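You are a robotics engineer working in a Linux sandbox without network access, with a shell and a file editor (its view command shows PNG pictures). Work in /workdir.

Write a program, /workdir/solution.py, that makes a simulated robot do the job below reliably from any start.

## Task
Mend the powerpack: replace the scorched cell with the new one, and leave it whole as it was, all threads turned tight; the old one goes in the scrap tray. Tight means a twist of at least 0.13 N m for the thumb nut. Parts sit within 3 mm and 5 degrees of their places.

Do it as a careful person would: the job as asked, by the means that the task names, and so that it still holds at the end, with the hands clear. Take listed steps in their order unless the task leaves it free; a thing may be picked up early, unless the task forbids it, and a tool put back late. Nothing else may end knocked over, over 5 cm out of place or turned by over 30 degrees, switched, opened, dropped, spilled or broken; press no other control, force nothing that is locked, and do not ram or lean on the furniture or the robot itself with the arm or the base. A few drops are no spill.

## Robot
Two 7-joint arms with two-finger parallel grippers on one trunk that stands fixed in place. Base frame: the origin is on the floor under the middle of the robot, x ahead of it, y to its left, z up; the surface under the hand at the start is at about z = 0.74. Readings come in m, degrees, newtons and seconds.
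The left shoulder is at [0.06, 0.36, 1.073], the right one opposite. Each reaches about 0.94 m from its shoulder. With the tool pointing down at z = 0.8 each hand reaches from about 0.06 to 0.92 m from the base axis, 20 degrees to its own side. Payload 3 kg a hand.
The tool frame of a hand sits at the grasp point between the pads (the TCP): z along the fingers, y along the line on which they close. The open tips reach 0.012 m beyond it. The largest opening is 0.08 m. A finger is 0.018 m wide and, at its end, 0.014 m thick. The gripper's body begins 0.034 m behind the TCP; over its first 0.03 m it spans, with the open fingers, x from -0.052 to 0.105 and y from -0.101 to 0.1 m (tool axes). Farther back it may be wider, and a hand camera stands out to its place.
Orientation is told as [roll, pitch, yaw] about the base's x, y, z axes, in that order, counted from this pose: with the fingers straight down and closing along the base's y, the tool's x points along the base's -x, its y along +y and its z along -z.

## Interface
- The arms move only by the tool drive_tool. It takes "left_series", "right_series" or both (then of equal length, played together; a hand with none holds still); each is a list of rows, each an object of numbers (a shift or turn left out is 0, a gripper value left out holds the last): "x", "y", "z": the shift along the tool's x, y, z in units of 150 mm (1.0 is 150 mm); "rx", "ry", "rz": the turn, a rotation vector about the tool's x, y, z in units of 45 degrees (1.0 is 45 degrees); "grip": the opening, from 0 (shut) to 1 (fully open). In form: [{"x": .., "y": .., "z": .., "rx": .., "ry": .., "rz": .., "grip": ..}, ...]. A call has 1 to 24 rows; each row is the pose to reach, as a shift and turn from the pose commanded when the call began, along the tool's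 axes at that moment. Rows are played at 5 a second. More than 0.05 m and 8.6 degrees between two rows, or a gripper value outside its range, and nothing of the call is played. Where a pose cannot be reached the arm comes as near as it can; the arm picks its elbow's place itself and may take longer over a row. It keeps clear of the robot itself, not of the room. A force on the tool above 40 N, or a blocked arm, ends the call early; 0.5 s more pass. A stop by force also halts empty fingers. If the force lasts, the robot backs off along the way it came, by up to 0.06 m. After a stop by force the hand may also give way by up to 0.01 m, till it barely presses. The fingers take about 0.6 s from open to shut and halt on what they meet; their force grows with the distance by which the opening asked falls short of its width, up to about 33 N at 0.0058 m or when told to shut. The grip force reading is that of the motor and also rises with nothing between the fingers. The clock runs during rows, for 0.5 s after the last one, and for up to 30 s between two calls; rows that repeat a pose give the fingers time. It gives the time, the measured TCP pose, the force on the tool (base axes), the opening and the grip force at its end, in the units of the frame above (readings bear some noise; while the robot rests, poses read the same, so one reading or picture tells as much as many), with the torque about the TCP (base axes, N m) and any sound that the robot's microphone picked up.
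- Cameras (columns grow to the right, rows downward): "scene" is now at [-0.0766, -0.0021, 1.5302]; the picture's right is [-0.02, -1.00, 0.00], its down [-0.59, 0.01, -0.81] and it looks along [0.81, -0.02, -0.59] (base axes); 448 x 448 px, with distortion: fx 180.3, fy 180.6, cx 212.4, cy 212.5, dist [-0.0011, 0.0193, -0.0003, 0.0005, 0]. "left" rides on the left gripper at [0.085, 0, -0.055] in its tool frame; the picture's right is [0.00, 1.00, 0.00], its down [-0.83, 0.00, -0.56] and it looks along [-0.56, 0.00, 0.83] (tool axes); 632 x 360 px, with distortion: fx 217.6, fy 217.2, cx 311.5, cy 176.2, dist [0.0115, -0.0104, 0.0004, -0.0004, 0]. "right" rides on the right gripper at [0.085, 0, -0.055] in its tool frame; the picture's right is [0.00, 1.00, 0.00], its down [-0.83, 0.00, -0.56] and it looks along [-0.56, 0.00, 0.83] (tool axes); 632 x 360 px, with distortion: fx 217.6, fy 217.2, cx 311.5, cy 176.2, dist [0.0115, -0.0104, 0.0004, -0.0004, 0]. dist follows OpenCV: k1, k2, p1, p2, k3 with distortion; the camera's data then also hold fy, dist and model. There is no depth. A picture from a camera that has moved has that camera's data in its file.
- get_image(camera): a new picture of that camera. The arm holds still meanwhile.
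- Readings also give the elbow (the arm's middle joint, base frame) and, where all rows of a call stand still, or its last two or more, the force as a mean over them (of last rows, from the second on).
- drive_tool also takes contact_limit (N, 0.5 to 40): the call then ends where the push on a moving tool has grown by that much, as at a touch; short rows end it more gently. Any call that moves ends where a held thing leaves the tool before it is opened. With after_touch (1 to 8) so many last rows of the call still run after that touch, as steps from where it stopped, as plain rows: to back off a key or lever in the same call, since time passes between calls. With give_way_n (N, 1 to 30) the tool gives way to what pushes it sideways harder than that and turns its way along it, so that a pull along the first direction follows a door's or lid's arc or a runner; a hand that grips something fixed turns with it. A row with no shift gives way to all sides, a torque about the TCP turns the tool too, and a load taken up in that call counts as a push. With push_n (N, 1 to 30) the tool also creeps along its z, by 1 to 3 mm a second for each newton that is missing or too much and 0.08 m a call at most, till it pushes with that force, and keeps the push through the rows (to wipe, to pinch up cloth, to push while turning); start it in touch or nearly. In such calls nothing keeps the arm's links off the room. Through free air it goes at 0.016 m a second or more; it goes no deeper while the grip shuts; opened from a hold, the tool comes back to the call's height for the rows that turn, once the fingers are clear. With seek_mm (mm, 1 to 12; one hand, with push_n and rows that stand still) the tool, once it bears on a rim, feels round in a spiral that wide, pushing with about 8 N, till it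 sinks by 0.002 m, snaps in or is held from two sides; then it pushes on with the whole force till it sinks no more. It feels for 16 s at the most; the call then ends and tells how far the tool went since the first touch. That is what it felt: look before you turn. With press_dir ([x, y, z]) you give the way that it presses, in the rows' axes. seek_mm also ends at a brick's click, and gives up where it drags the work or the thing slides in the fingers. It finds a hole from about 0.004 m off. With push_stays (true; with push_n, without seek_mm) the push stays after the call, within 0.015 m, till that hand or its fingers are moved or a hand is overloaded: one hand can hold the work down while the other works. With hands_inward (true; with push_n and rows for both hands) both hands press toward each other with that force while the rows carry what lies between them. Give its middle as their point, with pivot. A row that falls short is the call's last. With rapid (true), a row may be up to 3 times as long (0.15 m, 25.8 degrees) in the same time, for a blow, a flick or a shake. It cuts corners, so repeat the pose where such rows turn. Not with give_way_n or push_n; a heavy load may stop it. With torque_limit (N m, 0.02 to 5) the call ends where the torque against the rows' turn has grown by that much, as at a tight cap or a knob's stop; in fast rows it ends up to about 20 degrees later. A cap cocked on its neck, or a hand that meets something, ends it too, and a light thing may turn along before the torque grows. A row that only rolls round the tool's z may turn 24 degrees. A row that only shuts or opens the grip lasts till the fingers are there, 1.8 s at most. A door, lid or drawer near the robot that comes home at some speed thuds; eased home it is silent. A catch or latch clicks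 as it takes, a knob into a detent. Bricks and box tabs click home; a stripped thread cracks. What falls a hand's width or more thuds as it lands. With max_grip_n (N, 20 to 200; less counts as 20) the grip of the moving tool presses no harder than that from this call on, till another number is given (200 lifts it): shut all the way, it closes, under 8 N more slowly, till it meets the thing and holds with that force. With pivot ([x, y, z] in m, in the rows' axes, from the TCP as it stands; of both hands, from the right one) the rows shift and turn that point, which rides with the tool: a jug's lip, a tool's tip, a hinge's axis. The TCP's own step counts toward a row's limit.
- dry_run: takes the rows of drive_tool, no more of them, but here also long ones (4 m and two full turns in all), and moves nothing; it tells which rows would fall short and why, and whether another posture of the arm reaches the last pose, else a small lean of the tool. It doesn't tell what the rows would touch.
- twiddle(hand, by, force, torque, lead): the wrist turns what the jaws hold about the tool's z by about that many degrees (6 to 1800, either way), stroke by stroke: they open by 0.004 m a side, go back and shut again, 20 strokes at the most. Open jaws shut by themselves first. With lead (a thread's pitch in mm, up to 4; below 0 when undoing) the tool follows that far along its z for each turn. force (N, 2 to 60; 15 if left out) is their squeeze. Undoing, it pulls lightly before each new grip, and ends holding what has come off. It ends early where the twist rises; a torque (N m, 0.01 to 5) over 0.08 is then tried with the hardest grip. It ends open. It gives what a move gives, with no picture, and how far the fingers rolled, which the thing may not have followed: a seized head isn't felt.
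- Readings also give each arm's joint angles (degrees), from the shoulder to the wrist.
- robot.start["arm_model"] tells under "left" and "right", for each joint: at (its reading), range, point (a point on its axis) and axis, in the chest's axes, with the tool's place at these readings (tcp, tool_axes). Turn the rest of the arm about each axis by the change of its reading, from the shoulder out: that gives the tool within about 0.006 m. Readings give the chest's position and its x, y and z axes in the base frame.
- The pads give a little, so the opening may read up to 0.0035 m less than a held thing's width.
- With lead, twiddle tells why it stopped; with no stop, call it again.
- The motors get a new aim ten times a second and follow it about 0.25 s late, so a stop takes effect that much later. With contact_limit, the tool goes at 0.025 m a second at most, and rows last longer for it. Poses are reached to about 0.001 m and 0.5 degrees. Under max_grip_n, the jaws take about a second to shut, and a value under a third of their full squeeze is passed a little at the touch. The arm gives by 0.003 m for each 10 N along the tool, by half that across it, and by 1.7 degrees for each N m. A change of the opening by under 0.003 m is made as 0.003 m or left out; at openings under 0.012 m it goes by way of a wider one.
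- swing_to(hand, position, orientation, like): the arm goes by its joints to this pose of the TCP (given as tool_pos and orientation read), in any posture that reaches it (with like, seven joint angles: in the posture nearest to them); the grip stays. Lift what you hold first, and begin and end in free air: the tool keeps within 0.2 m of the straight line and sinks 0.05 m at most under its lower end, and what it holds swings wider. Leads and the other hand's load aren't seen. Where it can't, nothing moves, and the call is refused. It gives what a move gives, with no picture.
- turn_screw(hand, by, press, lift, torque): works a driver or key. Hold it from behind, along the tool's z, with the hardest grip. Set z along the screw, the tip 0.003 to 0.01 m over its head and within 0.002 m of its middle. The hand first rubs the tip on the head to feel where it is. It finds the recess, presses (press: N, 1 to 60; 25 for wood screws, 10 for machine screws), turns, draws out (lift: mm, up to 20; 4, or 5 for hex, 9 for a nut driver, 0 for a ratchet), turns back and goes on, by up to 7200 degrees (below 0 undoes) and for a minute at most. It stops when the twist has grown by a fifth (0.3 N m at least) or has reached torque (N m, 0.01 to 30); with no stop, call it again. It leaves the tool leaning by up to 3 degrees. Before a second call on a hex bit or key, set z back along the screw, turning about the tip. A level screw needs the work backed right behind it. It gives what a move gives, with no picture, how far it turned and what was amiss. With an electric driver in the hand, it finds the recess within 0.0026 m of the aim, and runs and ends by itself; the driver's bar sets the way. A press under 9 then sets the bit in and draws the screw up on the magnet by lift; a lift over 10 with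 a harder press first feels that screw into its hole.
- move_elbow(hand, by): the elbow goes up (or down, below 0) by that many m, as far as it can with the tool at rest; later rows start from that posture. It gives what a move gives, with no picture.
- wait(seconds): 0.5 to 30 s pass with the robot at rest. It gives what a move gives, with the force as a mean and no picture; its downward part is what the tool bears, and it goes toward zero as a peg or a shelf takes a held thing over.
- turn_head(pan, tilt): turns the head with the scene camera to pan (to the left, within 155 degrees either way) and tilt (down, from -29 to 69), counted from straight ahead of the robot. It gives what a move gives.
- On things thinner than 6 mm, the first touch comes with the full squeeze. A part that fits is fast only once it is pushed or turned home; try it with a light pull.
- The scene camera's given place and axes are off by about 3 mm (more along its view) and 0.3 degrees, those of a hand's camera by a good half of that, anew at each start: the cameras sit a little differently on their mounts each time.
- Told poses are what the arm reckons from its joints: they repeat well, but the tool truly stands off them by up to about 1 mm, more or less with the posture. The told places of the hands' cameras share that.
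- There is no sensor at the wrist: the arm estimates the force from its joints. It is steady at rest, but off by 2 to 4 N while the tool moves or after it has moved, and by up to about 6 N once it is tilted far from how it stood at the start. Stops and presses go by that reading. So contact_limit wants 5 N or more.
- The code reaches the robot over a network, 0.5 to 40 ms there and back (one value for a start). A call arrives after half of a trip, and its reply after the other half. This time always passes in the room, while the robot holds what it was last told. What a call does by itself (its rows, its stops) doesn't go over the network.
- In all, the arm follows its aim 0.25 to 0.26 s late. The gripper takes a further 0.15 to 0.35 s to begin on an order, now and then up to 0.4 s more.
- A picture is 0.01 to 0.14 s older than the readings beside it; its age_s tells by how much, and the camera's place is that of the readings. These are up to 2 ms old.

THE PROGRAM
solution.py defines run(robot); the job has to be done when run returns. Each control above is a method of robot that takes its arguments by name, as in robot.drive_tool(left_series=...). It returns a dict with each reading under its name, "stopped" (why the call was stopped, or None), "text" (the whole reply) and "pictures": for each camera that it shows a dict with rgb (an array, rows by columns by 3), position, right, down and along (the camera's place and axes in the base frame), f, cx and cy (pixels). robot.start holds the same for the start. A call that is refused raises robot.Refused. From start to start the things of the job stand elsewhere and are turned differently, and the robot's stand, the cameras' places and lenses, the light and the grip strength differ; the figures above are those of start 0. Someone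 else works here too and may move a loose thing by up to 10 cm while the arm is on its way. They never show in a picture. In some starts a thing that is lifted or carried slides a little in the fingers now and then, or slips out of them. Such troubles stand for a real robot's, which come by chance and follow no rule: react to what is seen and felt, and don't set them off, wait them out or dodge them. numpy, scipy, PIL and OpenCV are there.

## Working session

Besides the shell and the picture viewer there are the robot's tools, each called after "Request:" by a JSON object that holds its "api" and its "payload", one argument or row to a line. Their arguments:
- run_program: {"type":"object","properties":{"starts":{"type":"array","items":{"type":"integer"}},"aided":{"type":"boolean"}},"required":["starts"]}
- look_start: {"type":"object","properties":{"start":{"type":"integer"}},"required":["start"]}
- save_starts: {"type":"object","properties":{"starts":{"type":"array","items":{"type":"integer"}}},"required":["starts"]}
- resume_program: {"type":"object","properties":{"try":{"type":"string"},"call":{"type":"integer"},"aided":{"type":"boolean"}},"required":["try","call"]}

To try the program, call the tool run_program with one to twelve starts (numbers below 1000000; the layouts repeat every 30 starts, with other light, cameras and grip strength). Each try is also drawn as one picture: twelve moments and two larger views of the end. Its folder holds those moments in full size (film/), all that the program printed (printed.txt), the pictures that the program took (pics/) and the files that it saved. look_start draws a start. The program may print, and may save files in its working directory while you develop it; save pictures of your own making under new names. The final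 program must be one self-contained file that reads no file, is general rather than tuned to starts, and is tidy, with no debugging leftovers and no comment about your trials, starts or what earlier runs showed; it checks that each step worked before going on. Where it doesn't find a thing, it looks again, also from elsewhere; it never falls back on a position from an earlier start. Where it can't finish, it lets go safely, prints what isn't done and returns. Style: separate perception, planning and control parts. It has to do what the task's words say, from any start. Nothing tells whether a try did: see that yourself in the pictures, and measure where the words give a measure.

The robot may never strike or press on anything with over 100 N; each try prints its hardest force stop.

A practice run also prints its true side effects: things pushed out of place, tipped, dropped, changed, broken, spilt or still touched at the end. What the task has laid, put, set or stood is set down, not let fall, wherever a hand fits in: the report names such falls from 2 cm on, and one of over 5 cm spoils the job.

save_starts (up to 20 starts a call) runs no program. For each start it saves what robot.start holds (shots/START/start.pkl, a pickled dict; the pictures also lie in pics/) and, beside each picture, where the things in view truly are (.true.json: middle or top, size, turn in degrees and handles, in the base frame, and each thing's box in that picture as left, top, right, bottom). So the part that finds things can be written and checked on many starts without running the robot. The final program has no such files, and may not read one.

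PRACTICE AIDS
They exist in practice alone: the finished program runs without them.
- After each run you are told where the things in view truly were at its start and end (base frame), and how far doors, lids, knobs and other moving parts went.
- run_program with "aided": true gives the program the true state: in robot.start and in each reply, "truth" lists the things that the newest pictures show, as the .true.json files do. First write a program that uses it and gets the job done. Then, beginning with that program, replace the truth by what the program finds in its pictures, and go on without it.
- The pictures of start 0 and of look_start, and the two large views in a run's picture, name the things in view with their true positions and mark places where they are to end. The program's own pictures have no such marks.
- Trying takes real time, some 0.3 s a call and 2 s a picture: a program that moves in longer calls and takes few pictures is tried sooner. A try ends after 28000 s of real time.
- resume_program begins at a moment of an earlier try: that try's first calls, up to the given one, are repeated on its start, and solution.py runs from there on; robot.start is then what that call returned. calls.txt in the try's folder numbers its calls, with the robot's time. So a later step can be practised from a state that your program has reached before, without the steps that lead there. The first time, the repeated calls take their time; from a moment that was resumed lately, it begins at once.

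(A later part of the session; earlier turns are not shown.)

```bash
cd /workdir; cat src/50_job.py | head -420
```

```text
# ========================================================================= the job


class Unfinished(Exception):
    """The job cannot go on."""


class Job:
    TRIES = 8
    SNUG, TIGHT, UNDOING = 0.12, 0.20, 0.21
    ALL_THE_WAY, STROKE, SLACK = 3600, 20, 0.0006
    FEELING = np.concatenate([np.zeros((1, 3)), ring(0.0015, 0.0, count=6), ring(0.003, 0.0, count=8)])

    def __init__(self, robot):
        self.right, self.left = Hand(robot, "right"), Hand(robot, "left")
        self.hand = self.right
        self.pack, self.tray = Pack("powerpack"), Tray("scrap tray")
        self.lid, self.frame = Lid("lid"), Frame("frame")
        self.new, self.old = Cell("new cell"), ScorchedCell("scorched cell")
        self.nuts = {end: Nut("thumb nut") for end in ENDS}
        self.loose = [self.lid, self.frame, self.new, self.old, *self.nuts.values()]
        self.table = Table([self.pack, self.tray, *self.loose])
        self.home, self.lid_seat, self.frame_seat = None, at(z=LID_SEAT), at(z=FRAME_SEAT)
        self.surveyed = self.scrapped = self.swapped = self.checked = False
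        self.screwed, self.snug, self.tight = set(), set(), set()

    # ---- the steps in their order

    def to_do(self):
        """The steps that are left, as (what is to be done, how it is done), from what was last seen."""
        pack, nut = self.pack, dict(zip(ENDS, ("the first thumb nut", "the second thumb nut")))
        opening = not self.swapped or (pack.lid and not pack.frame)
        cocked = [end for end in self.screwed if pack.nuts[end] > 0.003]
        askew = apart(studs(pack.pose), studs(self.home)).max() if self.snug else 0.0
        fallen = [thing for thing in self.loose if thing.strayed and not thing.lost and thing.pose is not None]
        steps = [
            *[(f"put the {thing.name} on a free place", partial(self.clear_away, thing), self.in_the_way(thing))
              for thing in sorted(fallen, key=lambda thing: -thing.middle[2])],
            *[(f"find the {thing.name}", partial(self.find, thing), thing.lost) for thing in (self.tray, *self.loose)],
            *[(f"take {nut[end]} off", partial(self.remove_nut, end), end in (pack.nuts if opening else cocked)) for end in ENDS],
            ("take the lid off", self.remove_lid, opening and pack.lid),
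            ("take the frame off", self.remove_frame, opening and pack.frame),
            ("put the scorched cell in the tray", self.scrap_old, not self.scrapped),
            ("put the new cell in", self.insert_new, not self.swapped),
            ("put the frame back", self.replace_frame, opening or not pack.frame),
            ("put the lid back", self.replace_lid, opening or not pack.lid),
            *[(f"screw {nut[end]} on", partial(self.replace_nut, end), end not in self.screwed) for end in ENDS],
            *[(f"turn {nut[end]} down", partial(self.snug_nut, end), end not in self.snug) for end in ENDS],
            ("set the pack straight", self.straighten, askew > 0.003),
            *[(f"tighten {nut[end]}", partial(self.tighten_nut, end), end not in self.tight) for end in ENDS],
            ("see that the scorched cell is still in the tray", self.check_tray, not self.checked),
        ]
        return [(what, step) for what, step, needed in steps if needed]

    def work(self):
        """Looks, does the next step, and so on till none is left."""
        tries = Counter()
        while True:
            what = "see how the work stands"
            try:
                self.let_go()
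                self.take_stock()
                if not self.to_do():
                    return
                what, step = self.to_do()[0]
                if tries[what] < self.TRIES:
                    step()
            except Mishap as mishap:
                print(f"While trying to {what}: {mishap}.")
            tries[what] += 1
            if tries[what] > self.TRIES:
                raise Unfinished(f"too many tries to {what}")

    def leave(self):
        """Sets down what is still held and takes the hands clear of the work."""
        for _ in range(3):
            try:
                self.let_go()
                self.right.travel(RESTS["right"])
                return
            except (Mishap, Unfinished) as trouble:
                print(f"While clearing the hands: {trouble}.")

    def in_the_way(self, thing):
        scrapped = thing is self.old and self.tray.pose is not None and self.tray.contains(thing, thing.pose)
        return not scrapped and not self.table.lies_free(thing)

    def clear_away(self, thing):
        self.pick_up(thing, at())
        self.park()

    def remove_nut(self, end):
        """A nut that lies loose on its stud is first given its thread, or undoing it would drag the pack round."""
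        hand = self.hand
        self.screwed.discard(end)
        self.snug.clear()
        self.reach_nut(end)
        if self.pack.nuts[end] > 0.003:
            hand.twiddle(180, self.SNUG)
        if "come off" not in self.turn_nut(end, -self.ALL_THE_WAY, self.UNDOING):
            raise Mishap("the nut does not come off")
        hand.take(self.nuts[end], hand.pose - at(z=Nut.hold_at))
        hand.lift(0.012)
        self.park()

    def remove_lid(self):
        self.take_off(self.lid, self.lid_seat)
        self.park()

    def remove_frame(self):
        self.take_off(self.frame, self.frame_seat)
        self.park()

    def scrap_old(self):
        scorched = [socket for socket, scorched in self.pack.cells.items() if scorched]
        if len(scorched) == 1 and self.old.pose is None:
            self.take_off(self.old, at(SOCKET_X[scorched[0]], 0.0, SOCKET_FLOOR))
        elif self.old.pose is not None and not scorched:
            if self.old_in_tray():
                self.scrapped = True
                return
            self.pick(self.old)
        else:
            raise Mishap("the scorched cell cannot be told from the others")
        self.close_in(self.tray, lambda: at(*self.tray.pose[:2], 0.95, yaw=self.hand.aim[5]))
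        floor = self.tray.pose + at(z=TRAY_FLOOR)
        hand_poses = [hand_over(self.old, floor, yaw) for yaw in yaws_near(self.hand.side, self.hand.aim[5])]
        self.set_down(at(*floor[:3], yaw=self.table.freest(hand_poses, self.old.width + FINGER_ROOM, (self.tray,))[5]))
        self.scrapped = self.old_in_tray()

    def old_in_tray(self):
        self.close_in(self.old, lambda: at(*self.old.pose[:2], 0.91, yaw=self.hand.aim[5]))
        self.close_in(self.tray, lambda: at(*self.tray.pose[:2], 0.91, yaw=self.hand.aim[5]))
        return self.tray.contains(self.old, self.old.pose)

    def check_tray(self):
        self.scrapped = self.checked = self.old_in_tray()

    def insert_new(self):
        empty = [x for socket, x in enumerate(SOCKET_X) if socket not in self.pack.cells]
        if len(empty) != 1:
            raise Mishap("the empty socket cannot be told from the others")
        self.pick(self.new)
        self.seat(at(empty[0], 0.0, SOCKET_FLOOR), HOLDER_TOP + 0.006, 0.008)

    def replace_frame(self):
        """The frame may lie under the lid; if it clings to that again, the two go on together."""
        if self.frame.pose is not None:
            self.pick(self.frame, self.frame_seat)
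            self.seat(self.frame_seat, STUD_TOP, 0.003)
            return
        self.pick(self.lid, self.lid_seat)
        if self.frame.pose is None:
            self.seat_lid()

    def replace_lid(self):
        self.pick(self.lid, self.lid_seat)
        self.seat_lid()

    def seat_lid(self):
        self.seat(self.lid_seat, STUD_TOP + (0.0 if self.pack.frame else FRAME_HEIGHT), 0.003)
        self.pack.frame = frame_shows(self.look_from(compose(self.pack.pose, at(0.0, 0.12, 0.14, yaw=-90))), self.pack.pose)
        if not self.pack.frame:
            self.frame.strayed = True
            self.search(self.frame)

    def replace_nut(self, end):
        """The lid rocks on the cells, so the first nut stays just short of it till the second is on."""
        if end in self.pack.nuts:
            self.reach_nut(end)
        else:
            self.pick(self.nuts[end])
            self.seat(at(end * STUD_X, 0.0, NUT_SEAT + THREAD_LENGTH), STUD_TOP, 0.002)
            self.hand.move_level(TABLE + NUT_SEAT + THREAD_LENGTH + Nut.hold_at)
        if -end in self.screwed:
            self.run_down(end)
        else:
            rise = min(self.pack.nuts.get(end, THREAD_LENGTH), THREAD_LENGTH)
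            self.turn_nut(end, 360 * max(rise - self.SLACK, 0.0) / THREAD_PITCH, self.SNUG)
        self.screwed.add(end)

    def snug_nut(self, end):
        self.reach_nut(end)
        self.run_down(end)

    def run_down(self, end):
        if "torque" not in self.turn_nut(end, self.ALL_THE_WAY, self.SNUG):
            raise Mishap("the nut does not come down on the lid")
        self.snug.add(end)

    def tighten_nut(self, end):
        """The hand on the nut's side turns it in short strokes till it twice withstands the twist.
        The other hand leans out of its way and holds the pack, which would turn along."""
        turner, holder = (self.right, self.left)[::-end]
        grips = {turner: (compose(at_stud(self.pack.pose, end), at(z=NUT_SEAT + Nut.hold_at, yaw=self.STROKE / 2)), Nut.width + 0.01),
                 holder: (leaning(compose(at_stud(self.pack.pose, -end), at(-0.005, z=LID_SEAT + Lid.hold_at)), -25), Lid.width + FINGER_ROOM)}
        try:
            for hand in (self.right, self.left):
                hand.reach(*grips[hand])
            holder.pinch(Lid.width)
            start, stops = turner.aim.copy(), 0
            for _ in range(12):
                turner.move(start)
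                stops += "torque" in turner.twiddle(self.STROKE, self.TIGHT, squeeze=60)
                if stops == 2:
                    self.tight.add(end)
                    return
            raise Mishap("the nut still turns")
        finally:
            for hand in (turner, holder):
                hand.set_opening(grips[hand][1])
            self.left.travel(RESTS["left"])

    def straighten(self):
        """Lifts the closed pack a little by its lid and sets it where it stood before the nuts were turned."""
        hand, grip = self.hand, at(z=LID_SEAT + Lid.hold_at)
        hand.reach(compose(self.pack.pose, grip), Lid.width + FINGER_ROOM)
        try:
            hand.pinch(Lid.width)
            hand.lift(0.005)
            hand.move(compose(self.home, grip) + at(z=0.005), step=0.005)
        finally:
            hand.lower(TABLE + grip[2] - 0.002)
            hand.set_opening(Lid.width + FINGER_ROOM)

    # ---- looking

    def take_stock(self):
        """Looks what is on the pack, and finds what has left it and is not known to be elsewhere."""
        if not self.surveyed:
            self.survey()
        self.inspect()
        pack = self.pack
        self.screwed &= set(pack.nuts)
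        self.snug &= self.screwed
        self.tight &= self.snug
        if not pack.lid and not pack.frame:
            self.swapped = len(pack.cells) == len(SOCKET_X) and not any(pack.cells.values())
        self.account_for(self.lid, pack.lid)
        self.account_for(self.frame, pack.frame or (self.frame.pose is None and (pack.lid or self.lid_is_raised())))
        self.account_for(self.old, any(pack.cells.values()) or (not self.swapped and (pack.lid or pack.frame)))
        self.account_for(self.new, self.swapped)
        self.account_for(self.tray, False)
        for end in ENDS:
            self.account_for(self.nuts[end], end in pack.nuts)

    def lid_is_raised(self):
        """Whether the lid lies as high as it does on the frame."""
        return not self.lid.lost and tilt(self.lid.pose) < 5 and abs(self.lid.pose[2] - TABLE - FRAME_HEIGHT) < 0.003

    def account_for(self, thing, stowed):
        """Looks for the thing unless it is stowed on the pack or under the lid, or its place is known."""
        if stowed:
            thing.pose, thing.lost = None, False
        elif thing.pose is None or thing.lost:
            untouched = thing is self.tray or (thing is self.new and thing.pose is None)
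            thing.strayed = thing.strayed or not untouched
            self.search(thing)

    def survey(self):
        """Looks over the table, and on from further viewpoints till the pack is surely found."""
        self.left.travel(RESTS["left"])
        views = [self.look_from(viewpoint) for viewpoint in VIEWPOINTS[:4]]
        for tried in chain([views], ([self.look_from(viewpoint)] for viewpoint in VIEWPOINTS[4:])):
            if self.best_sight(self.pack, tried) and self.calibrate():
                break
        else:
            raise Mishap("the powerpack is not to be seen")
        for thing in (self.tray, self.new):
            self.best_sight(thing, views)
        self.surveyed = True

    def best_sight(self, thing, views):
        """Takes the thing's pose from the view that shows it best; tells whether any does."""
        sights = (detect(view, thing, self.table.places(thing), self.table.others(thing)) for view in views)
        sureness, pose = max(sights, key=lambda sight: sight[0])
        thing.pose = pose if sureness >= SURE else None
        return sureness >= SURE

    def calibrate(self):
        """Finds how the camera sits on the hand, from views of the pack from three sides; tells whether they agree."""
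        self.pack.pose[5] = nearest_turn(self.pack.pose[5], 90, 180)
        views = [self.look_from(compose(self.pack.pose, pose)) for pose in (
            at(0.0, 0.02, 0.23, yaw=90), at(0.0, 0.045, 0.16, yaw=90), at(0.01, 0.0, 0.185), at(0.0, -0.045, 0.16, yaw=-90))]
        fit = Fit(views, self.pack.shape, self.pack.pose, mount_free=(0.002,) * 3 + (0.2,) * 3)
        if fit.support < 0.6:
            return False
        self.pack.pose = self.home = fit.pose
        self.hand.mount += fit.mount_change
        self.lid_seat = relative(fit.pose, lettered_way(views[-1], compose(fit.pose, at(z=LID_SEAT))))
        return True

    def inspect(self):
        """Looks where the pack is and what is on it. Turning a nut leaves that nut nearly in its place;
        if both have left theirs, someone has moved the pack, and it is at home where it now stands."""
        former = self.pack.pose, self.home
        view = self.close_in(self.pack, lambda: compose(self.pack.pose, at(0.0, -0.01, 0.18, yaw=-90)))
        vars(self.pack).update(vars(read_pack(view, self.pack)))
        if min(apart(studs(self.pack.pose), studs(pose)).min() for pose in former) > 0.015:
            self.home = self.pack.pose

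    def look(self):
        hand, view = self.hand, self.hand.look()
        if hand.held:
            view = view.without(to_base(hand.pose, to_base(hand.hold, hand.held.hull)))
        self.table.note(view)
        return view

    def look_from(self, pose):
        self.hand.travel(pose, None if self.hand.held else FULL_OPENING)
        return self.look()

    def look_beside(self, pose, toward):
        """Looks down past the held thing at this pose, from its side toward the given place."""
        hand = self.hand
        yaw = pose[5] if turns_to(hand.side, pose[5]) else pose[5] + 180
        aside = 0.13 if hand.held.period else 0.09
        sides = [compose(at(*pose[:2], TABLE, yaw=yaw), at(0.0, aside * side, 0.15 + hand.lowest(at()))) for side in ENDS]
        return self.look_from(min(sides, key=lambda side: (not reaches(hand.side, side), apart(side, toward))))

    def close_by(self, thing, yaw):
        """The hand's pose for a close look at the thing."""
        wanted = at(*thing.middle[:2], thing.middle[2] + thing.look_at, yaw=yaw)
        return self.table.vantage(thing, self.hand.side, wanted)

    def sight(self, thing, view, near=None, ruled_out=()):
        """Takes the thing's pose from the view; tells whether that shows it."""
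        sights = (detect(view, thing, self.table.places(thing, near, radius, ruled_out), self.table.others(thing))
                  for radius in (0.03, 0.16)[near is None:])
        pose = next((pose for sureness, pose in sights if sureness >= SURE), None)
        if pose is None:
            return False
        if not thing.period and self.tray.pose is not None and self.tray.contains(thing, pose):
            eye = view.placed()[0]
            pose[:3] += (eye - pose[:3]) * TRAY_FLOOR / (eye[2] - pose[2])
        if thing.period and thing.pose is not None and not pose[3:5].any():
            pose[5] = nearest_turn(pose[5], thing.pose[5], thing.period)
        thing.pose, thing.lost = pose, False
        return True

    def search(self, thing):
        """Looks for the thing from one viewpoint after the other, the nearest to its last place first;
        tells whether it was found. What may be the pack or a fallen thing has to bear a close look."""
        former, viewpoints, ruled_out = thing.pose, VIEWPOINTS, []
        last = self.pack.pose if former is None else former
        if last is not None:
            close = [at(*last[:2], 0.96, yaw=yaw) for yaw in (90, 0, 180) if thing.strayed and reaches("right", last)]
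            viewpoints = close + sorted(VIEWPOINTS, key=lambda pose: apart(to_base(pose, [0.03, 0.0, 0.0]), last))
        thing.lost = True
        for viewpoint in viewpoints:
            view = self.look_from(viewpoint)
            while len(ruled_out) < 8 and self.sight(thing, view, ruled_out=ruled_out):
                seen = thing.middle
                if not (thing.strayed or thing is self.pack) or self.bears_close_look(thing):
                    return True
                ruled_out.append(seen)
                thing.pose, thing.lost = former, True
        return False

    def bears_close_look(self, thing):
        seen = thing.middle
        side = next((side for side in SHOULDERS if reaches(side, seen)), None)
        if side is None:
            return False
        self.use(side)
        there = any(self.sight(thing, self.look_from(self.close_by(thing, yaw)), seen) for yaw in (WRISTS[side], 0))
        self.use("right")
        return there

    def find(self, thing):
        if not self.search(thing):
            raise Unfinished(f"the {thing.name} is not to be seen")

    def close_in(self, thing, viewpoint):
        """Looks at the thing from the viewpoint for its pose, till it is seen where it was expected;
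        from higher up if it does not show from there although it has not moved."""
        higher = 0.0
        for _ in range(5):
            expected, view = thing.but(), self.look_from(viewpoint() + at(z=higher))
            if self.sight(thing, view, expected.middle):
                if apart(thing.middle, expected.middle) < 0.012 and abs(tilt(thing.pose) - tilt(expected.pose)) < 45:
                    return view
                continue
            thing.strayed = thing in self.loose
            if self.hand is self.left or not self.search(thing):
                break
            higher += 0.025 * (apart(thing.middle, expected.middle) < 0.012)
        thing.lost = True
        raise Mishap(f"the {thing.name} is not seen in one place")

    def check_hold(self):
        """Looks how the held thing sits in the fingers."""
        hand = self.hand
        hand.check_fingers()
        if tilt(hand.hold) < LEAN / 2:
            hand.hold = read_hold(hand.look(), hand.held, hand.hold)

    # ---- handling

    def take_off(self, thing, seat):
        """Lifts the thing from its seat on the pack."""
        pose = compose(self.pack.pose, seat)
        self.hand.reach(hand_over(thing, pose, self.pack.pose[5]), thing.width + FINGER_ROOM)
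        self.hand.take(thing, pose)
        self.hand.lift(0.04)

    def pick(self, thing, seat=None):
        """Picks the thing up with the right hand straight over it. Where that cannot be done, it is
        first brought to a free place, and stood up, turned over or turned round."""
        for _ in range(8):
            self.pick_up(thing, seat)
            hold = self.hand.hold
            central = abs(hold[0]) < 0.01
            wrong_way = thing.period and tilt(hold) < 90 and abs(nearest_turn(hold[5] - seat[5], 0, 360)) > 90
            if self.hand is self.right and central and tilt(hold) < LEAN / 2 and not wrong_way:
                return
            if thing.period and central and tilt(hold) > 180 - LEAN / 2:
                self.hand_across()
            self.park(turn=wrong_way)
            self.let_go()
```

```bash
cd /workdir; sed -n 420,600p src/50_job.py; cat dev/hook.py; cat dev/ed.py; cat dev/x_chaos.py
```

```text
            self.let_go()
        raise Mishap(f"the {thing.name} does not come to lie as it is needed")

    def use(self, side):
        """Works on with this hand; the other one goes out of its way."""
        if side != self.hand.side:
            self.hand.travel(RESTS[self.hand.side])
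            self.hand = self.left if side == "left" else self.right

    def pick_up(self, thing, seat):
        """Picks the thing up with the hand that gets at it best.
        One that has fallen where it cannot be gripped is dragged out for the next try."""

        def grip(sides):
            side, pose = self.table.grip(thing, sides, seat)
            if side is None:
                self.drag_out(thing)
                raise Mishap(f"the {thing.name} lay where the fingers could not grip it")
            return side, pose

        def viewpoint():
            pose = grip([hand.side])[1]
            return self.table.vantage(thing, hand.side, at(*thing.middle[:2], pose[2] + thing.look_at - 0.02, yaw=pose[5]))

        self.use(grip(SHOULDERS)[0])
        hand = self.hand
        view = self.close_in(thing, viewpoint)
        if thing is self.lid and tilt(thing.pose) < 45:
            thing.pose = lettered_way(view, thing.pose)
        pose, hand_pose = thing.pose, grip([hand.side])[1]
        try:
            hand.reach(hand_pose, opening_for(thing, relative(hand_pose, pose)))
            hand.take(thing, pose)
        except Mishap:
            if thing.strayed:
                self.drag_out(thing)
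            raise
        hand.lift(0.012)
        if thing is self.lid and self.frame.pose is None and not self.pack.frame:
            self.look_for_frame(at(*pose[:2], TABLE, yaw=pose[5]))

    def look_for_frame(self, place):
        """Looks whether the frame has stayed at the place from which the lid was lifted."""
        sureness, pose = recognise(self.look_beside(place, self.pack.pose), self.frame, place)
        if sureness >= SURE:
            self.frame.pose = pose

    def drag_out(self, thing):
        """Presses the shut fingers on the thing and draws it a little way toward the open table."""
        side, pose, shift = self.table.dragging(thing)
        thing.lost = True
        if side is None or thing.floor > TABLE + 0.02:
            return
        self.use(side)
        self.hand.travel(pose + at(z=0.02), 0.0)
        if self.hand.lower(TABLE + 0.018, 0.003):
            self.hand.drag(shift)
            thing.pose = thing.pose + shift
        self.hand.lift(0.02)

    def hand_across(self):
        """Passes the held thing to the other hand, which grips it from the far side and so has it turned over."""
        giver, thing = self.hand, self.hand.held
        taker = self.left if giver is self.right else self.right
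        giver.travel(MEETING + at(yaw=WRISTS[giver.side]))
        pose = compose(giver.pose, giver.hold)
        hand_pose = at(*to_base(pose, [0.0, 0.0, thing.hold_at - 0.002]) - (0.0, 0.0, 0.035), pitch=MEETING[4], yaw=WRISTS[taker.side])
        taker.travel(compose(hand_pose, at(z=0.06)), thing.width + FINGER_ROOM)
        try:
            taker.move(hand_pose, step=0.01)
            giver.check_fingers()
            taker.take(thing, pose)
            giver.release()
            self.hand = taker
        finally:
            idle = giver if self.hand is taker else taker
            idle.move(compose(idle.aim, at(z=0.06)), step=0.01)
            idle.travel(RESTS[idle.side])
        taker.travel(at(*MEETING[:2], MEETING[2] - 0.05, pitch=LEAN, yaw=WRISTS[taker.side]))

    def park(self, turn=False):
        """Sets the held thing down on a free place by the pack; with `turn`, a quarter turn further."""
        hand, thing = self.hand, self.hand.held
        hand.rise()
        view = self.look()
        for _ in range(12):
            place = self.table.parking(hand, self.pack.pose - at(x=0.14), turn)
            if place is None:
                break
            if self.table.still_free(view, thing, place):
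                self.set_down(place)
                self.close_in(thing, partial(self.close_by, thing, hand.aim[5]))
                thing.strayed = tilt(thing.pose) > 5
                return
        raise Unfinished(f"there is no free place for the {thing.name}")

    def set_down(self, pose):
        hand, thing = self.hand, self.hand.held
        hand.travel(hand.placing(pose) + at(z=0.04))
        self.check_hold()
        hand_pose = hand.placing(pose)
        hand.travel(hand_pose + at(z=0.02))
        over = (hand.lower(hand_pose[2] - 0.008) or hand_pose[2]) - hand_pose[2]
        if over > 0.014:
            raise Mishap(f"something is in the way of the {thing.name}")
        hand.release()
        on_frame = thing is self.lid and self.frame.pose is None and abs(over - FRAME_HEIGHT) < 0.003
        thing.pose = settled(thing, pose) + at(z=FRAME_HEIGHT * on_frame)
        hand.lift(0.03)

    def seat(self, place, entry, tolerance):
        """Puts the held thing into its place on the pack; it begins to go in at the height `entry`."""
        hand, thing, pack = self.hand, self.hand.held, self.pack
        sureness, pose = recognise(self.look_beside(pack.pose, hand.pose), pack, pack.pose, (4, 3, 2))
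        if sureness < SURE or apart(pose, pack.pose) > 0.003:
            raise Mishap("the pack is no longer where it was")
        hand.travel(hand.placing(compose(pack.pose, place)) + at(z=CLEAR_HEIGHT - TABLE - place[2]))
        for offset in self.FEELING:
            self.check_hold()
            hand_pose = hand.placing(compose(pack.pose, place + at(*offset)))
            hand.settle(hand_pose + at(z=entry + 0.004 - place[2]))
            touch = hand.lower(hand_pose[2] - 0.007)
            if touch is not None and touch < hand_pose[2] + tolerance:
                hand.release()
                return
            hand.move_level(hand_pose[2] + entry + 0.004 - place[2], 0.006)
        raise Mishap(f"the {thing.name} does not go into its place")

    def reach_nut(self, end):
        rise = self.pack.nuts[end] if self.pack.nuts[end] > 0.002 else 0.0
        seat = compose(self.pack.pose, at(end * STUD_X, 0.0, NUT_SEAT + min(rise, THREAD_LENGTH)))
        self.hand.reach(hand_over(Nut, seat, 90), Nut.width + 0.01)

    def turn_nut(self, end, angle, torque):
        """Turns the nut between the fingers by the angle at most; gives the reason if that stopped.
        After each round the nut is drawn back to where it was at first, since turning drags the pack."""
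        hand, stopped = self.hand, ""
        anchor = to_base(self.home, [end * STUD_X, 0.0, 0.0])
        for _ in range(5):
            if stopped or abs(angle) < 45 or hand.pose[2] < TABLE + NUT_SEAT + Nut.hold_at - 0.003:
                break
            stopped = hand.twiddle(float(np.clip(angle, -1080, 1080)), torque)
            angle -= hand.rolled
            if "come off" not in stopped and 0.0015 < apart(hand.pose, anchor) < 0.04:
                hand.pinch(Nut.width)
                hand.move(at(*anchor[:2], hand.aim[2], yaw=hand.aim[5]), step=0.002)
        return stopped

    def let_go(self):
        """Sets down what the hand still holds and leaves it open and clear."""
        hand = self.hand
        hand.check_fingers()
        if hand.held:
            self.park()
        elif hand.gap < 0.028:
            hand.set_opening(0.032)
        hand.rise()
        self.use("right")


def run(robot):
    job = Job(robot)
    try:
        job.work()
    except Unfinished as reason:
        print(f"Stopped: {reason}.")
    finally:
        job.leave()
    undone = [what for what, _ in job.to_do()]
    print("Not done: " + "; ".join(undone) + "." if undone else "The powerpack is mended.")


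# ---- development hooks
import traceback as _tb, json as _json, sys as _sys, time as _time, builtins as _bi
_LOG=[]; _T=[0.0]; _OUT=open('trace.txt','w')
def say(*a):
    _bi.print('%6.1f'%_T[0],*a,file=_OUT,flush=True)
def print(*a): say('PRINT',*a); _bi.print(*a)
np.set_printoptions(suppress=True,linewidth=200,precision=2)
def _f(p): return 'None' if p is None else '[%.1f %.1f %.1f | %.1f %.1f %.1f]'%(p[0]*1e3,p[1]*1e3,p[2]*1e3,*p[3:])
class _Spy:
    def __init__(s,r): s.r=r; s.start=r.start; s.Refused=r.Refused; s.n=0; s.truth=None
    def __getattr__(s,name):
        def call(**k):
            s.n+=1
            rep=getattr(s.r,name)(**k)
            if 't' in rep: _T[0]=rep['t']
            if 'right_joint angles' in rep: s.joints={k:rep[k+'_joint angles'] for k in ('left','right')}
            st=rep.get('stopped')
            if st and 'as much as was asked' not in st and name!='twiddle': say('  #%d STOP'%s.n,name,st[:150],rep.get('right_tool_pos'),rep.get('right_force'),rep.get('right_finger_gap'))
            if name=='twiddle': say('  #%d twiddle'%s.n,k['by'],k.get('torque'),'->',rep.get('fingers rolled'),rep[k['hand']+'_tool_pos'],rep[k['hand']+'_orientation'],st)
            extra=[l for l in rep.get('text','').split('\n') if any(w in l for w in ('sound','heard','thud','click','crack','short'))]
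            if extra: say('  #%d'%s.n,extra)
            if name=='get_image':
                t=rep.get('truth'); s.truth=(t['things'] if isinstance(t,dict) else t) or []
            return rep
        return call
_look=Hand.look
def _look2(self):
    v=_look(self); r=self.robot
    _LOG.append(dict(n=r.n,joints=r.joints[self.side],side=self.side,pose=self.pose.tolist(),mount=self.mount.tolist(),gap=self.gap,truth=r.truth,t=_T[0],held=self.held and self.held.name,hold=None if self.hold is None else self.hold.tolist(),by=[f.name for f in _tb.extract_stack()[::-1][1:8] if f.name!='g']))
    _json.dump(_LOG,open('log.json','w')); _look2.spy=r
    return v
Hand.look=_look2
_NAMES={'powerpack':'powerpack base','lid':'contact lid','frame':'cell frame'}
def _true(name,pose):
    c=[x for x in (_look2.spy.truth or []) if x['name']==_NAMES.get(name,name) and 'centre' in x]
    if not c or pose is None: return ''
    x=min(c,key=lambda x:np.hypot(x['centre'][0]-pose[0],x['centre'][1]-pose[1])); return 'true %s yaw %s tilt %s'%(x['centre'],x['yaw'],x.get('tilt'))
def _wrap(cls,name,after=None):
    f=getattr(cls,name)
    def g(self,*a,**k):
        if after is None: say('#%d'%self.hand.robot.n,name,*[getattr(x,'name',None) or (_f(x) if isinstance(x,np.ndarray) else x if not callable(x) else '') for x in a])
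        r=f(self,*a,**k)
        if after: after(self,r,*a)
        return r
    setattr(cls,name,g)
for _n in ('remove_nut','remove_lid','remove_frame','scrap_old','insert_new','replace_frame','replace_lid','replace_nut','tighten_nut','snug_nut','check_tray','search','pick_up','set_down','seat','straighten','drag_out','hand_across','clear_away'):
    if hasattr(Job,_n): _wrap(Job,_n)
_wrap(Job,'inspect',lambda s,r:say('  #%d pack'%s.hand.robot.n,_f(s.pack.pose),'lid' if s.pack.lid else 'frame' if s.pack.frame else ''.join('x' if s.pack.cells.get(k) else 'o' if k in s.pack.cells else '-' for k in range(4)),{k:round(float(v)*1e3,1) for k,v in s.pack.nuts.items()},_true('powerpack',s.pack.pose)))
_wrap(Job,'sight',lambda s,r,t,*a:(t is not s.pack or not r) and say('  #%d sight'%s.hand.robot.n,t.name,r,_f(t.pose),_true(t.name,t.pose)))
_wrap(Job,'calibrate',lambda s,r:say('  mount',_f(s.hand.mount),'seat',_f(s.lid_seat)))
_wrap(Job,'seat_lid',lambda s,r:say('  frame shows',s.pack.frame))
_wrap(Table,'still_free',lambda s,r,v,t,p:r or say('  not free',_f(p)))
_wrap(Hand,'lower',lambda s,r,h,*a:r and say('  #%d touch %.1f over %.1f'%(s.robot.n,(r-h)*1e3,h*1e3),_f(s.pose)))
_wrap(Hand,'take',lambda s,r,*a:say('  #%d take'%s.robot.n,s.side[0],s.gap,_f(s.hold),'hand %.0f %.0f'%(s.pose[4],s.pose[5])))
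_rh=read_hold
def read_hold(view,thing,hold):
    h=_rh(view,thing,hold); w=compose(view.frame,h); c=to_base(w,[0,0,{'lid':0.0075,'frame':0.0045,'thumb nut':0.0065}.get(thing.name,0.033)])
    say('  #%d hold'%_look2.spy.n,'same' if h is hold else 'SLID',_f(h),'centre',(c*1e3).round(1),_true(thing.name,w)); return h
_run=run
def run(robot):
    try: _run(_Spy(robot))
    finally: say('end')
def sub(f,a,b):
    s=open(f).read(); assert s.count(a)==1,(f,a,s.count(a)); open(f,'w').write(s.replace(a,b))
def between(f,a,b,new):
    s=open(f).read(); i=s.index(a); j=s.index(b,i); open(f,'w').write(s[:i]+new+s[j:])
G,P,L,C,J=('/workdir/src/'+n+'.py' for n in ('10_geometry','20_percept','30_plan','40_control','50_job'))

# ---- forced drops at random rows of the carrying moves
_RNG=[None]; _WATCH=[None]; _RATE={'thumb nut':1/70,'lid':1/45,'frame':1/45,'new cell':1/50,'scorched cell':1/50}; _SEED=2; _MOST=[3]
_drive0=Hand._drive
def _drive1(self,poses,opening=None,**options):
    if _RNG[0] is None: _RNG[0]=np.random.RandomState(int(abs(self.robot.start['right_tool_pos'][0])*1e4)+_SEED)
    if self.held and opening is None and not options and len(poses)>=3 and _MOST[0]>0:
        hit=np.flatnonzero(_RNG[0].rand(len(poses))<_RATE[self.held.name])
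        if len(hit):
            k=max(hit[0]-1,0); ps=(list(poses)+[poses[-1]]*3)[:k+4]; _MOST[0]-=1
            rows=[dict(self._row(p),grip=0.0 if i<k else min(1.0,(self.gap+0.008)/0.08)) for i,p in enumerate(ps)]
            self._call(self.robot.drive_tool,None,**{self.side+'_series':rows})
            say('DROP',self.held.name,'#%d'%self.robot.n,_f(ps[min(k+2,len(ps)-1)]),[f.name for f in _tb.extract_stack()[::-1][2:7]])
            _WATCH[0]=self.held.name; _drive0(self,[self.aim],0.0)
            return 'the held thing left the tool'
    return _drive0(self,poses,opening,**options)
Hand._drive=_drive1
_look3=Hand.look
def _look4(self):
    v=_look3(self)
    if _WATCH[0]:
        names=['contact lid','cell frame'] if _WATCH[0] in ('lid','frame') else [_WATCH[0]]
        c=[(t['name'][-5:],t['centre'],t['tilt'],t['yaw']) for t in self.robot.truth if t['name'] in names]
        if len(c)>=(2 if _WATCH[0]=='thumb nut' else 1) and any(t['name']==_NAMES.get(_WATCH[0],_WATCH[0]) for t in self.robot.truth): say('LANDED #%d'%self.robot.n,c); _WATCH[0]=None
    return v
Hand.look=_look4
```

```bash
cd /workdir; ls runs/053_start74; tail -60 runs/053_start74/trace.txt | cut -c1-260
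```

```text
calls.txt
film
film.png
log.json
pics
printed.txt
solution.py
trace.txt
 801.3   #295 pack [562.5 -44.7 740.0 | 0.0 0.0 90.3] lid {} true [0.563, -0.045, 0.79] yaw -90.0 tilt 0
 801.3 #295 replace_nut -1
 801.3 #295 pick_up thumb nut None
 809.7   #299 sight thumb nut True [392.2 -128.1 740.0 | 0.0 0.0 0.0] true [0.392, -0.129, 0.746] yaw 9.0 tilt 0
 816.0   #304 take r 0.0198 [-0.2 0.0 -13.6 | -0.0 -0.1 0.0] hand 0 90
 817.3 #305 seat [-63.0 0.0 95.0 | 0.0 0.0 0.0] 0.099 0.002
 824.0   #311 hold same [-0.2 0.0 -13.6 | -0.0 -0.1 0.0] centre [ 562.9 -108.   871.5] true [0.563, -0.108, 0.872] yaw 9.0 tilt 0
 828.9   #315 touch 6.5 over 841.6 [563.1 -107.2 848.1 | 0.0 0.1 90.2]
 895.2   #318 twiddle 1080.0 0.12 -> 1080.0 [0.5593, -0.108, 0.8457] [-0.6, -0.7, -89.4] None
 959.6   #321 twiddle 900.0 0.12 -> 900.0 [0.5605, -0.1075, 0.8438] [0.2, 0.1, -89.9] None
 968.0   #328 pack [562.6 -44.9 740.0 | 0.0 0.0 89.9] lid {-1: 0.5} true [0.563, -0.045, 0.79] yaw -90.0 tilt 0
 968.0 #328 replace_nut 1
 968.0 #328 pick_up thumb nut None
 976.7   #332 sight thumb nut True [401.4 80.5 740.0 | 0.0 0.0 0.0] true [0.401, 0.08, 0.746] yaw 20.0 tilt 0
 984.5   #338 take r 0.0198 [-1.1 0.0 -13.6 | -0.0 -0.1 -0.0] hand 0 90
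 985.8 #339 seat [63.0 0.0 95.0 | 0.0 0.0 0.0] 0.099 0.002
 992.5   #345 hold same [-1.1 0.0 -13.6 | -0.0 -0.1 -0.0] centre [562.6  18.3 871.7] true [0.562, 0.017, 0.871] yaw 20.0 tilt 0
 998.4   #350 touch 6.8 over 841.6 [562.3 19.9 848.4 | 0.0 -0.1 90.3]
1064.1   #353 twiddle 1080.0 0.12 -> 1080.0 [0.5625, 0.0199, 0.8459] [-0.3, -0.9, -90.6] None
1125.4   #354 twiddle 1080.0 0.12 -> 910.0 [0.5615, 0.0199, 0.844] [-0.9, -0.6, -101.3] None
1161.1   #357 twiddle 1080.0 0.12 -> 209.0 [0.5627, 0.0204, 0.8432] [-0.4, 0.1, 89.0] the twist at the wrist rose to the torque asked for
1169.4   #364 pack [561.7 -43.2 740.0 | 0.0 0.0 90.4] lid {-1: 0.3, 1: -0.2} true [0.562, -0.043, 0.79] yaw -90.0 tilt 0
1169.4 #364 snug_nut -1
1198.6   #371 twiddle 1080.0 0.12 -> 124.0 [0.5629, -0.1067, 0.8435] [0.1, -0.3, -6.5] the twist at the wrist rose to the torque asked for
1201.8   #375 pack [561.9 -43.6 740.0 | 0.0 0.0 90.1] lid {-1: 0.0, 1: -0.3} true [0.562, -0.044, 0.79] yaw -90.0 tilt 0
1201.8 #375 tighten_nut -1
1217.2   #383 ['left hand out of reach, approached as far as the arm can: row 1 (row 1: the arm would meet the other arm; short by 0.023 m and 0.0 degrees)']
1223.2 PRINT While trying to tighten the first thumb nut: the left hand did not get to its place (out of reach).
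1228.8   #391 pack [561.8 -43.7 740.0 | 0.0 0.0 90.1] lid {-1: 0.1, 1: -0.3} true [0.562, -0.044, 0.79] yaw -90.0 tilt 0
1228.8 #391 tighten_nut -1
1242.2   #397 ['left hand out of reach, approached as far as the arm can: row 1 (row 1: the arm would meet the other arm; short by 0.026 m and 0.0 degrees)']
1248.2 PRINT While trying to tighten the first thumb nut: the left hand did not get to its place (out of reach).
1253.8   #405 pack [562.0 -43.7 740.0 | 0.0 0.0 90.2] lid {-1: 0.1, 1: -0.2} true [0.562, -0.044, 0.79] yaw -90.0 tilt 0
1253.8 #405 tighten_nut -1
1267.4   #411 ['left hand out of reach, approached as far as the arm can: row 1 (row 1: the arm would meet the other arm; short by 0.025 m and 0.0 degrees)']
1273.5 PRINT While trying to tighten the first thumb nut: the left hand did not get to its place (out of reach).
1279.0   #419 pack [561.7 -43.3 740.0 | 0.0 0.0 90.1] lid {-1: 0.3, 1: -0.1} true [0.562, -0.044, 0.79] yaw -90.0 tilt 0
1279.0 #419 tighten_nut -1
1292.4   #425 ['left hand out of reach, approached as far as the arm can: row 1 (row 1: the arm would meet the other arm; short by 0.026 m and 0.0 degrees)']
1298.4 PRINT While trying to tighten the first thumb nut: the left hand did not get to its place (out of reach).
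1304.0   #433 pack [561.8 -43.3 740.0 | 0.0 0.0 90.1] lid {-1: 0.0, 1: -0.4} true [0.562, -0.044, 0.79] yaw -90.0 tilt 0
1304.0 #433 tighten_nut -1
1317.5   #439 ['left hand out of reach, approached as far as the arm can: row 1 (row 1: the arm would meet the other arm; short by 0.027 m and 0.0 degrees)']
1323.6 PRINT While trying to tighten the first thumb nut: the left hand did not get to its place (out of reach).
1329.2   #447 pack [562.0 -43.6 740.0 | 0.0 0.0 90.1] lid {-1: 0.2, 1: -0.2} true [0.562, -0.044, 0.79] yaw -90.0 tilt 0
1329.2 #447 tighten_nut -1
1343.0   #453 ['left hand out of reach, approached as far as the arm can: row 1 (row 1: the arm would meet the other arm; short by 0.025 m and 0.0 degrees)']
1349.1 PRINT While trying to tighten the first thumb nut: the left hand did not get to its place (out of reach).
1354.6   #461 pack [562.0 -43.4 740.0 | 0.0 0.0 90.0] lid {-1: 0.1, 1: -0.2} true [0.562, -0.044, 0.79] yaw -90.0 tilt 0
1354.6 #461 tighten_nut -1
1367.6   #467 ['left hand out of reach, approached as far as the arm can: row 1 (row 1: the arm would meet the other arm; short by 0.024 m and 0.0 degrees)']
1373.6 PRINT While trying to tighten the first thumb nut: the left hand did not get to its place (out of reach).
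1379.2   #475 pack [561.8 -43.6 740.0 | 0.0 0.0 90.2] lid {-1: -0.0, 1: -0.2} true [0.562, -0.044, 0.79] yaw -90.0 tilt 0
1379.2 #475 tighten_nut -1
1394.2   #483 ['left hand out of reach, approached as far as the arm can: row 1 (row 1: the arm would meet the other arm; short by 0.024 m and 0.0 degrees)']
1400.3 PRINT While trying to tighten the first thumb nut: the left hand did not get to its place (out of reach).
1405.8   #491 pack [561.8 -43.6 740.0 | 0.0 0.0 90.2] lid {-1: 0.1, 1: -0.0} true [0.562, -0.044, 0.79] yaw -90.0 tilt 0
1405.8 PRINT Stopped: too many tries to tighten the first thumb nut.
1412.5 PRINT Not done: tighten the first thumb nut; tighten the second thumb nut; see that the scorched cell is still in the tray.
1412.5 end
```

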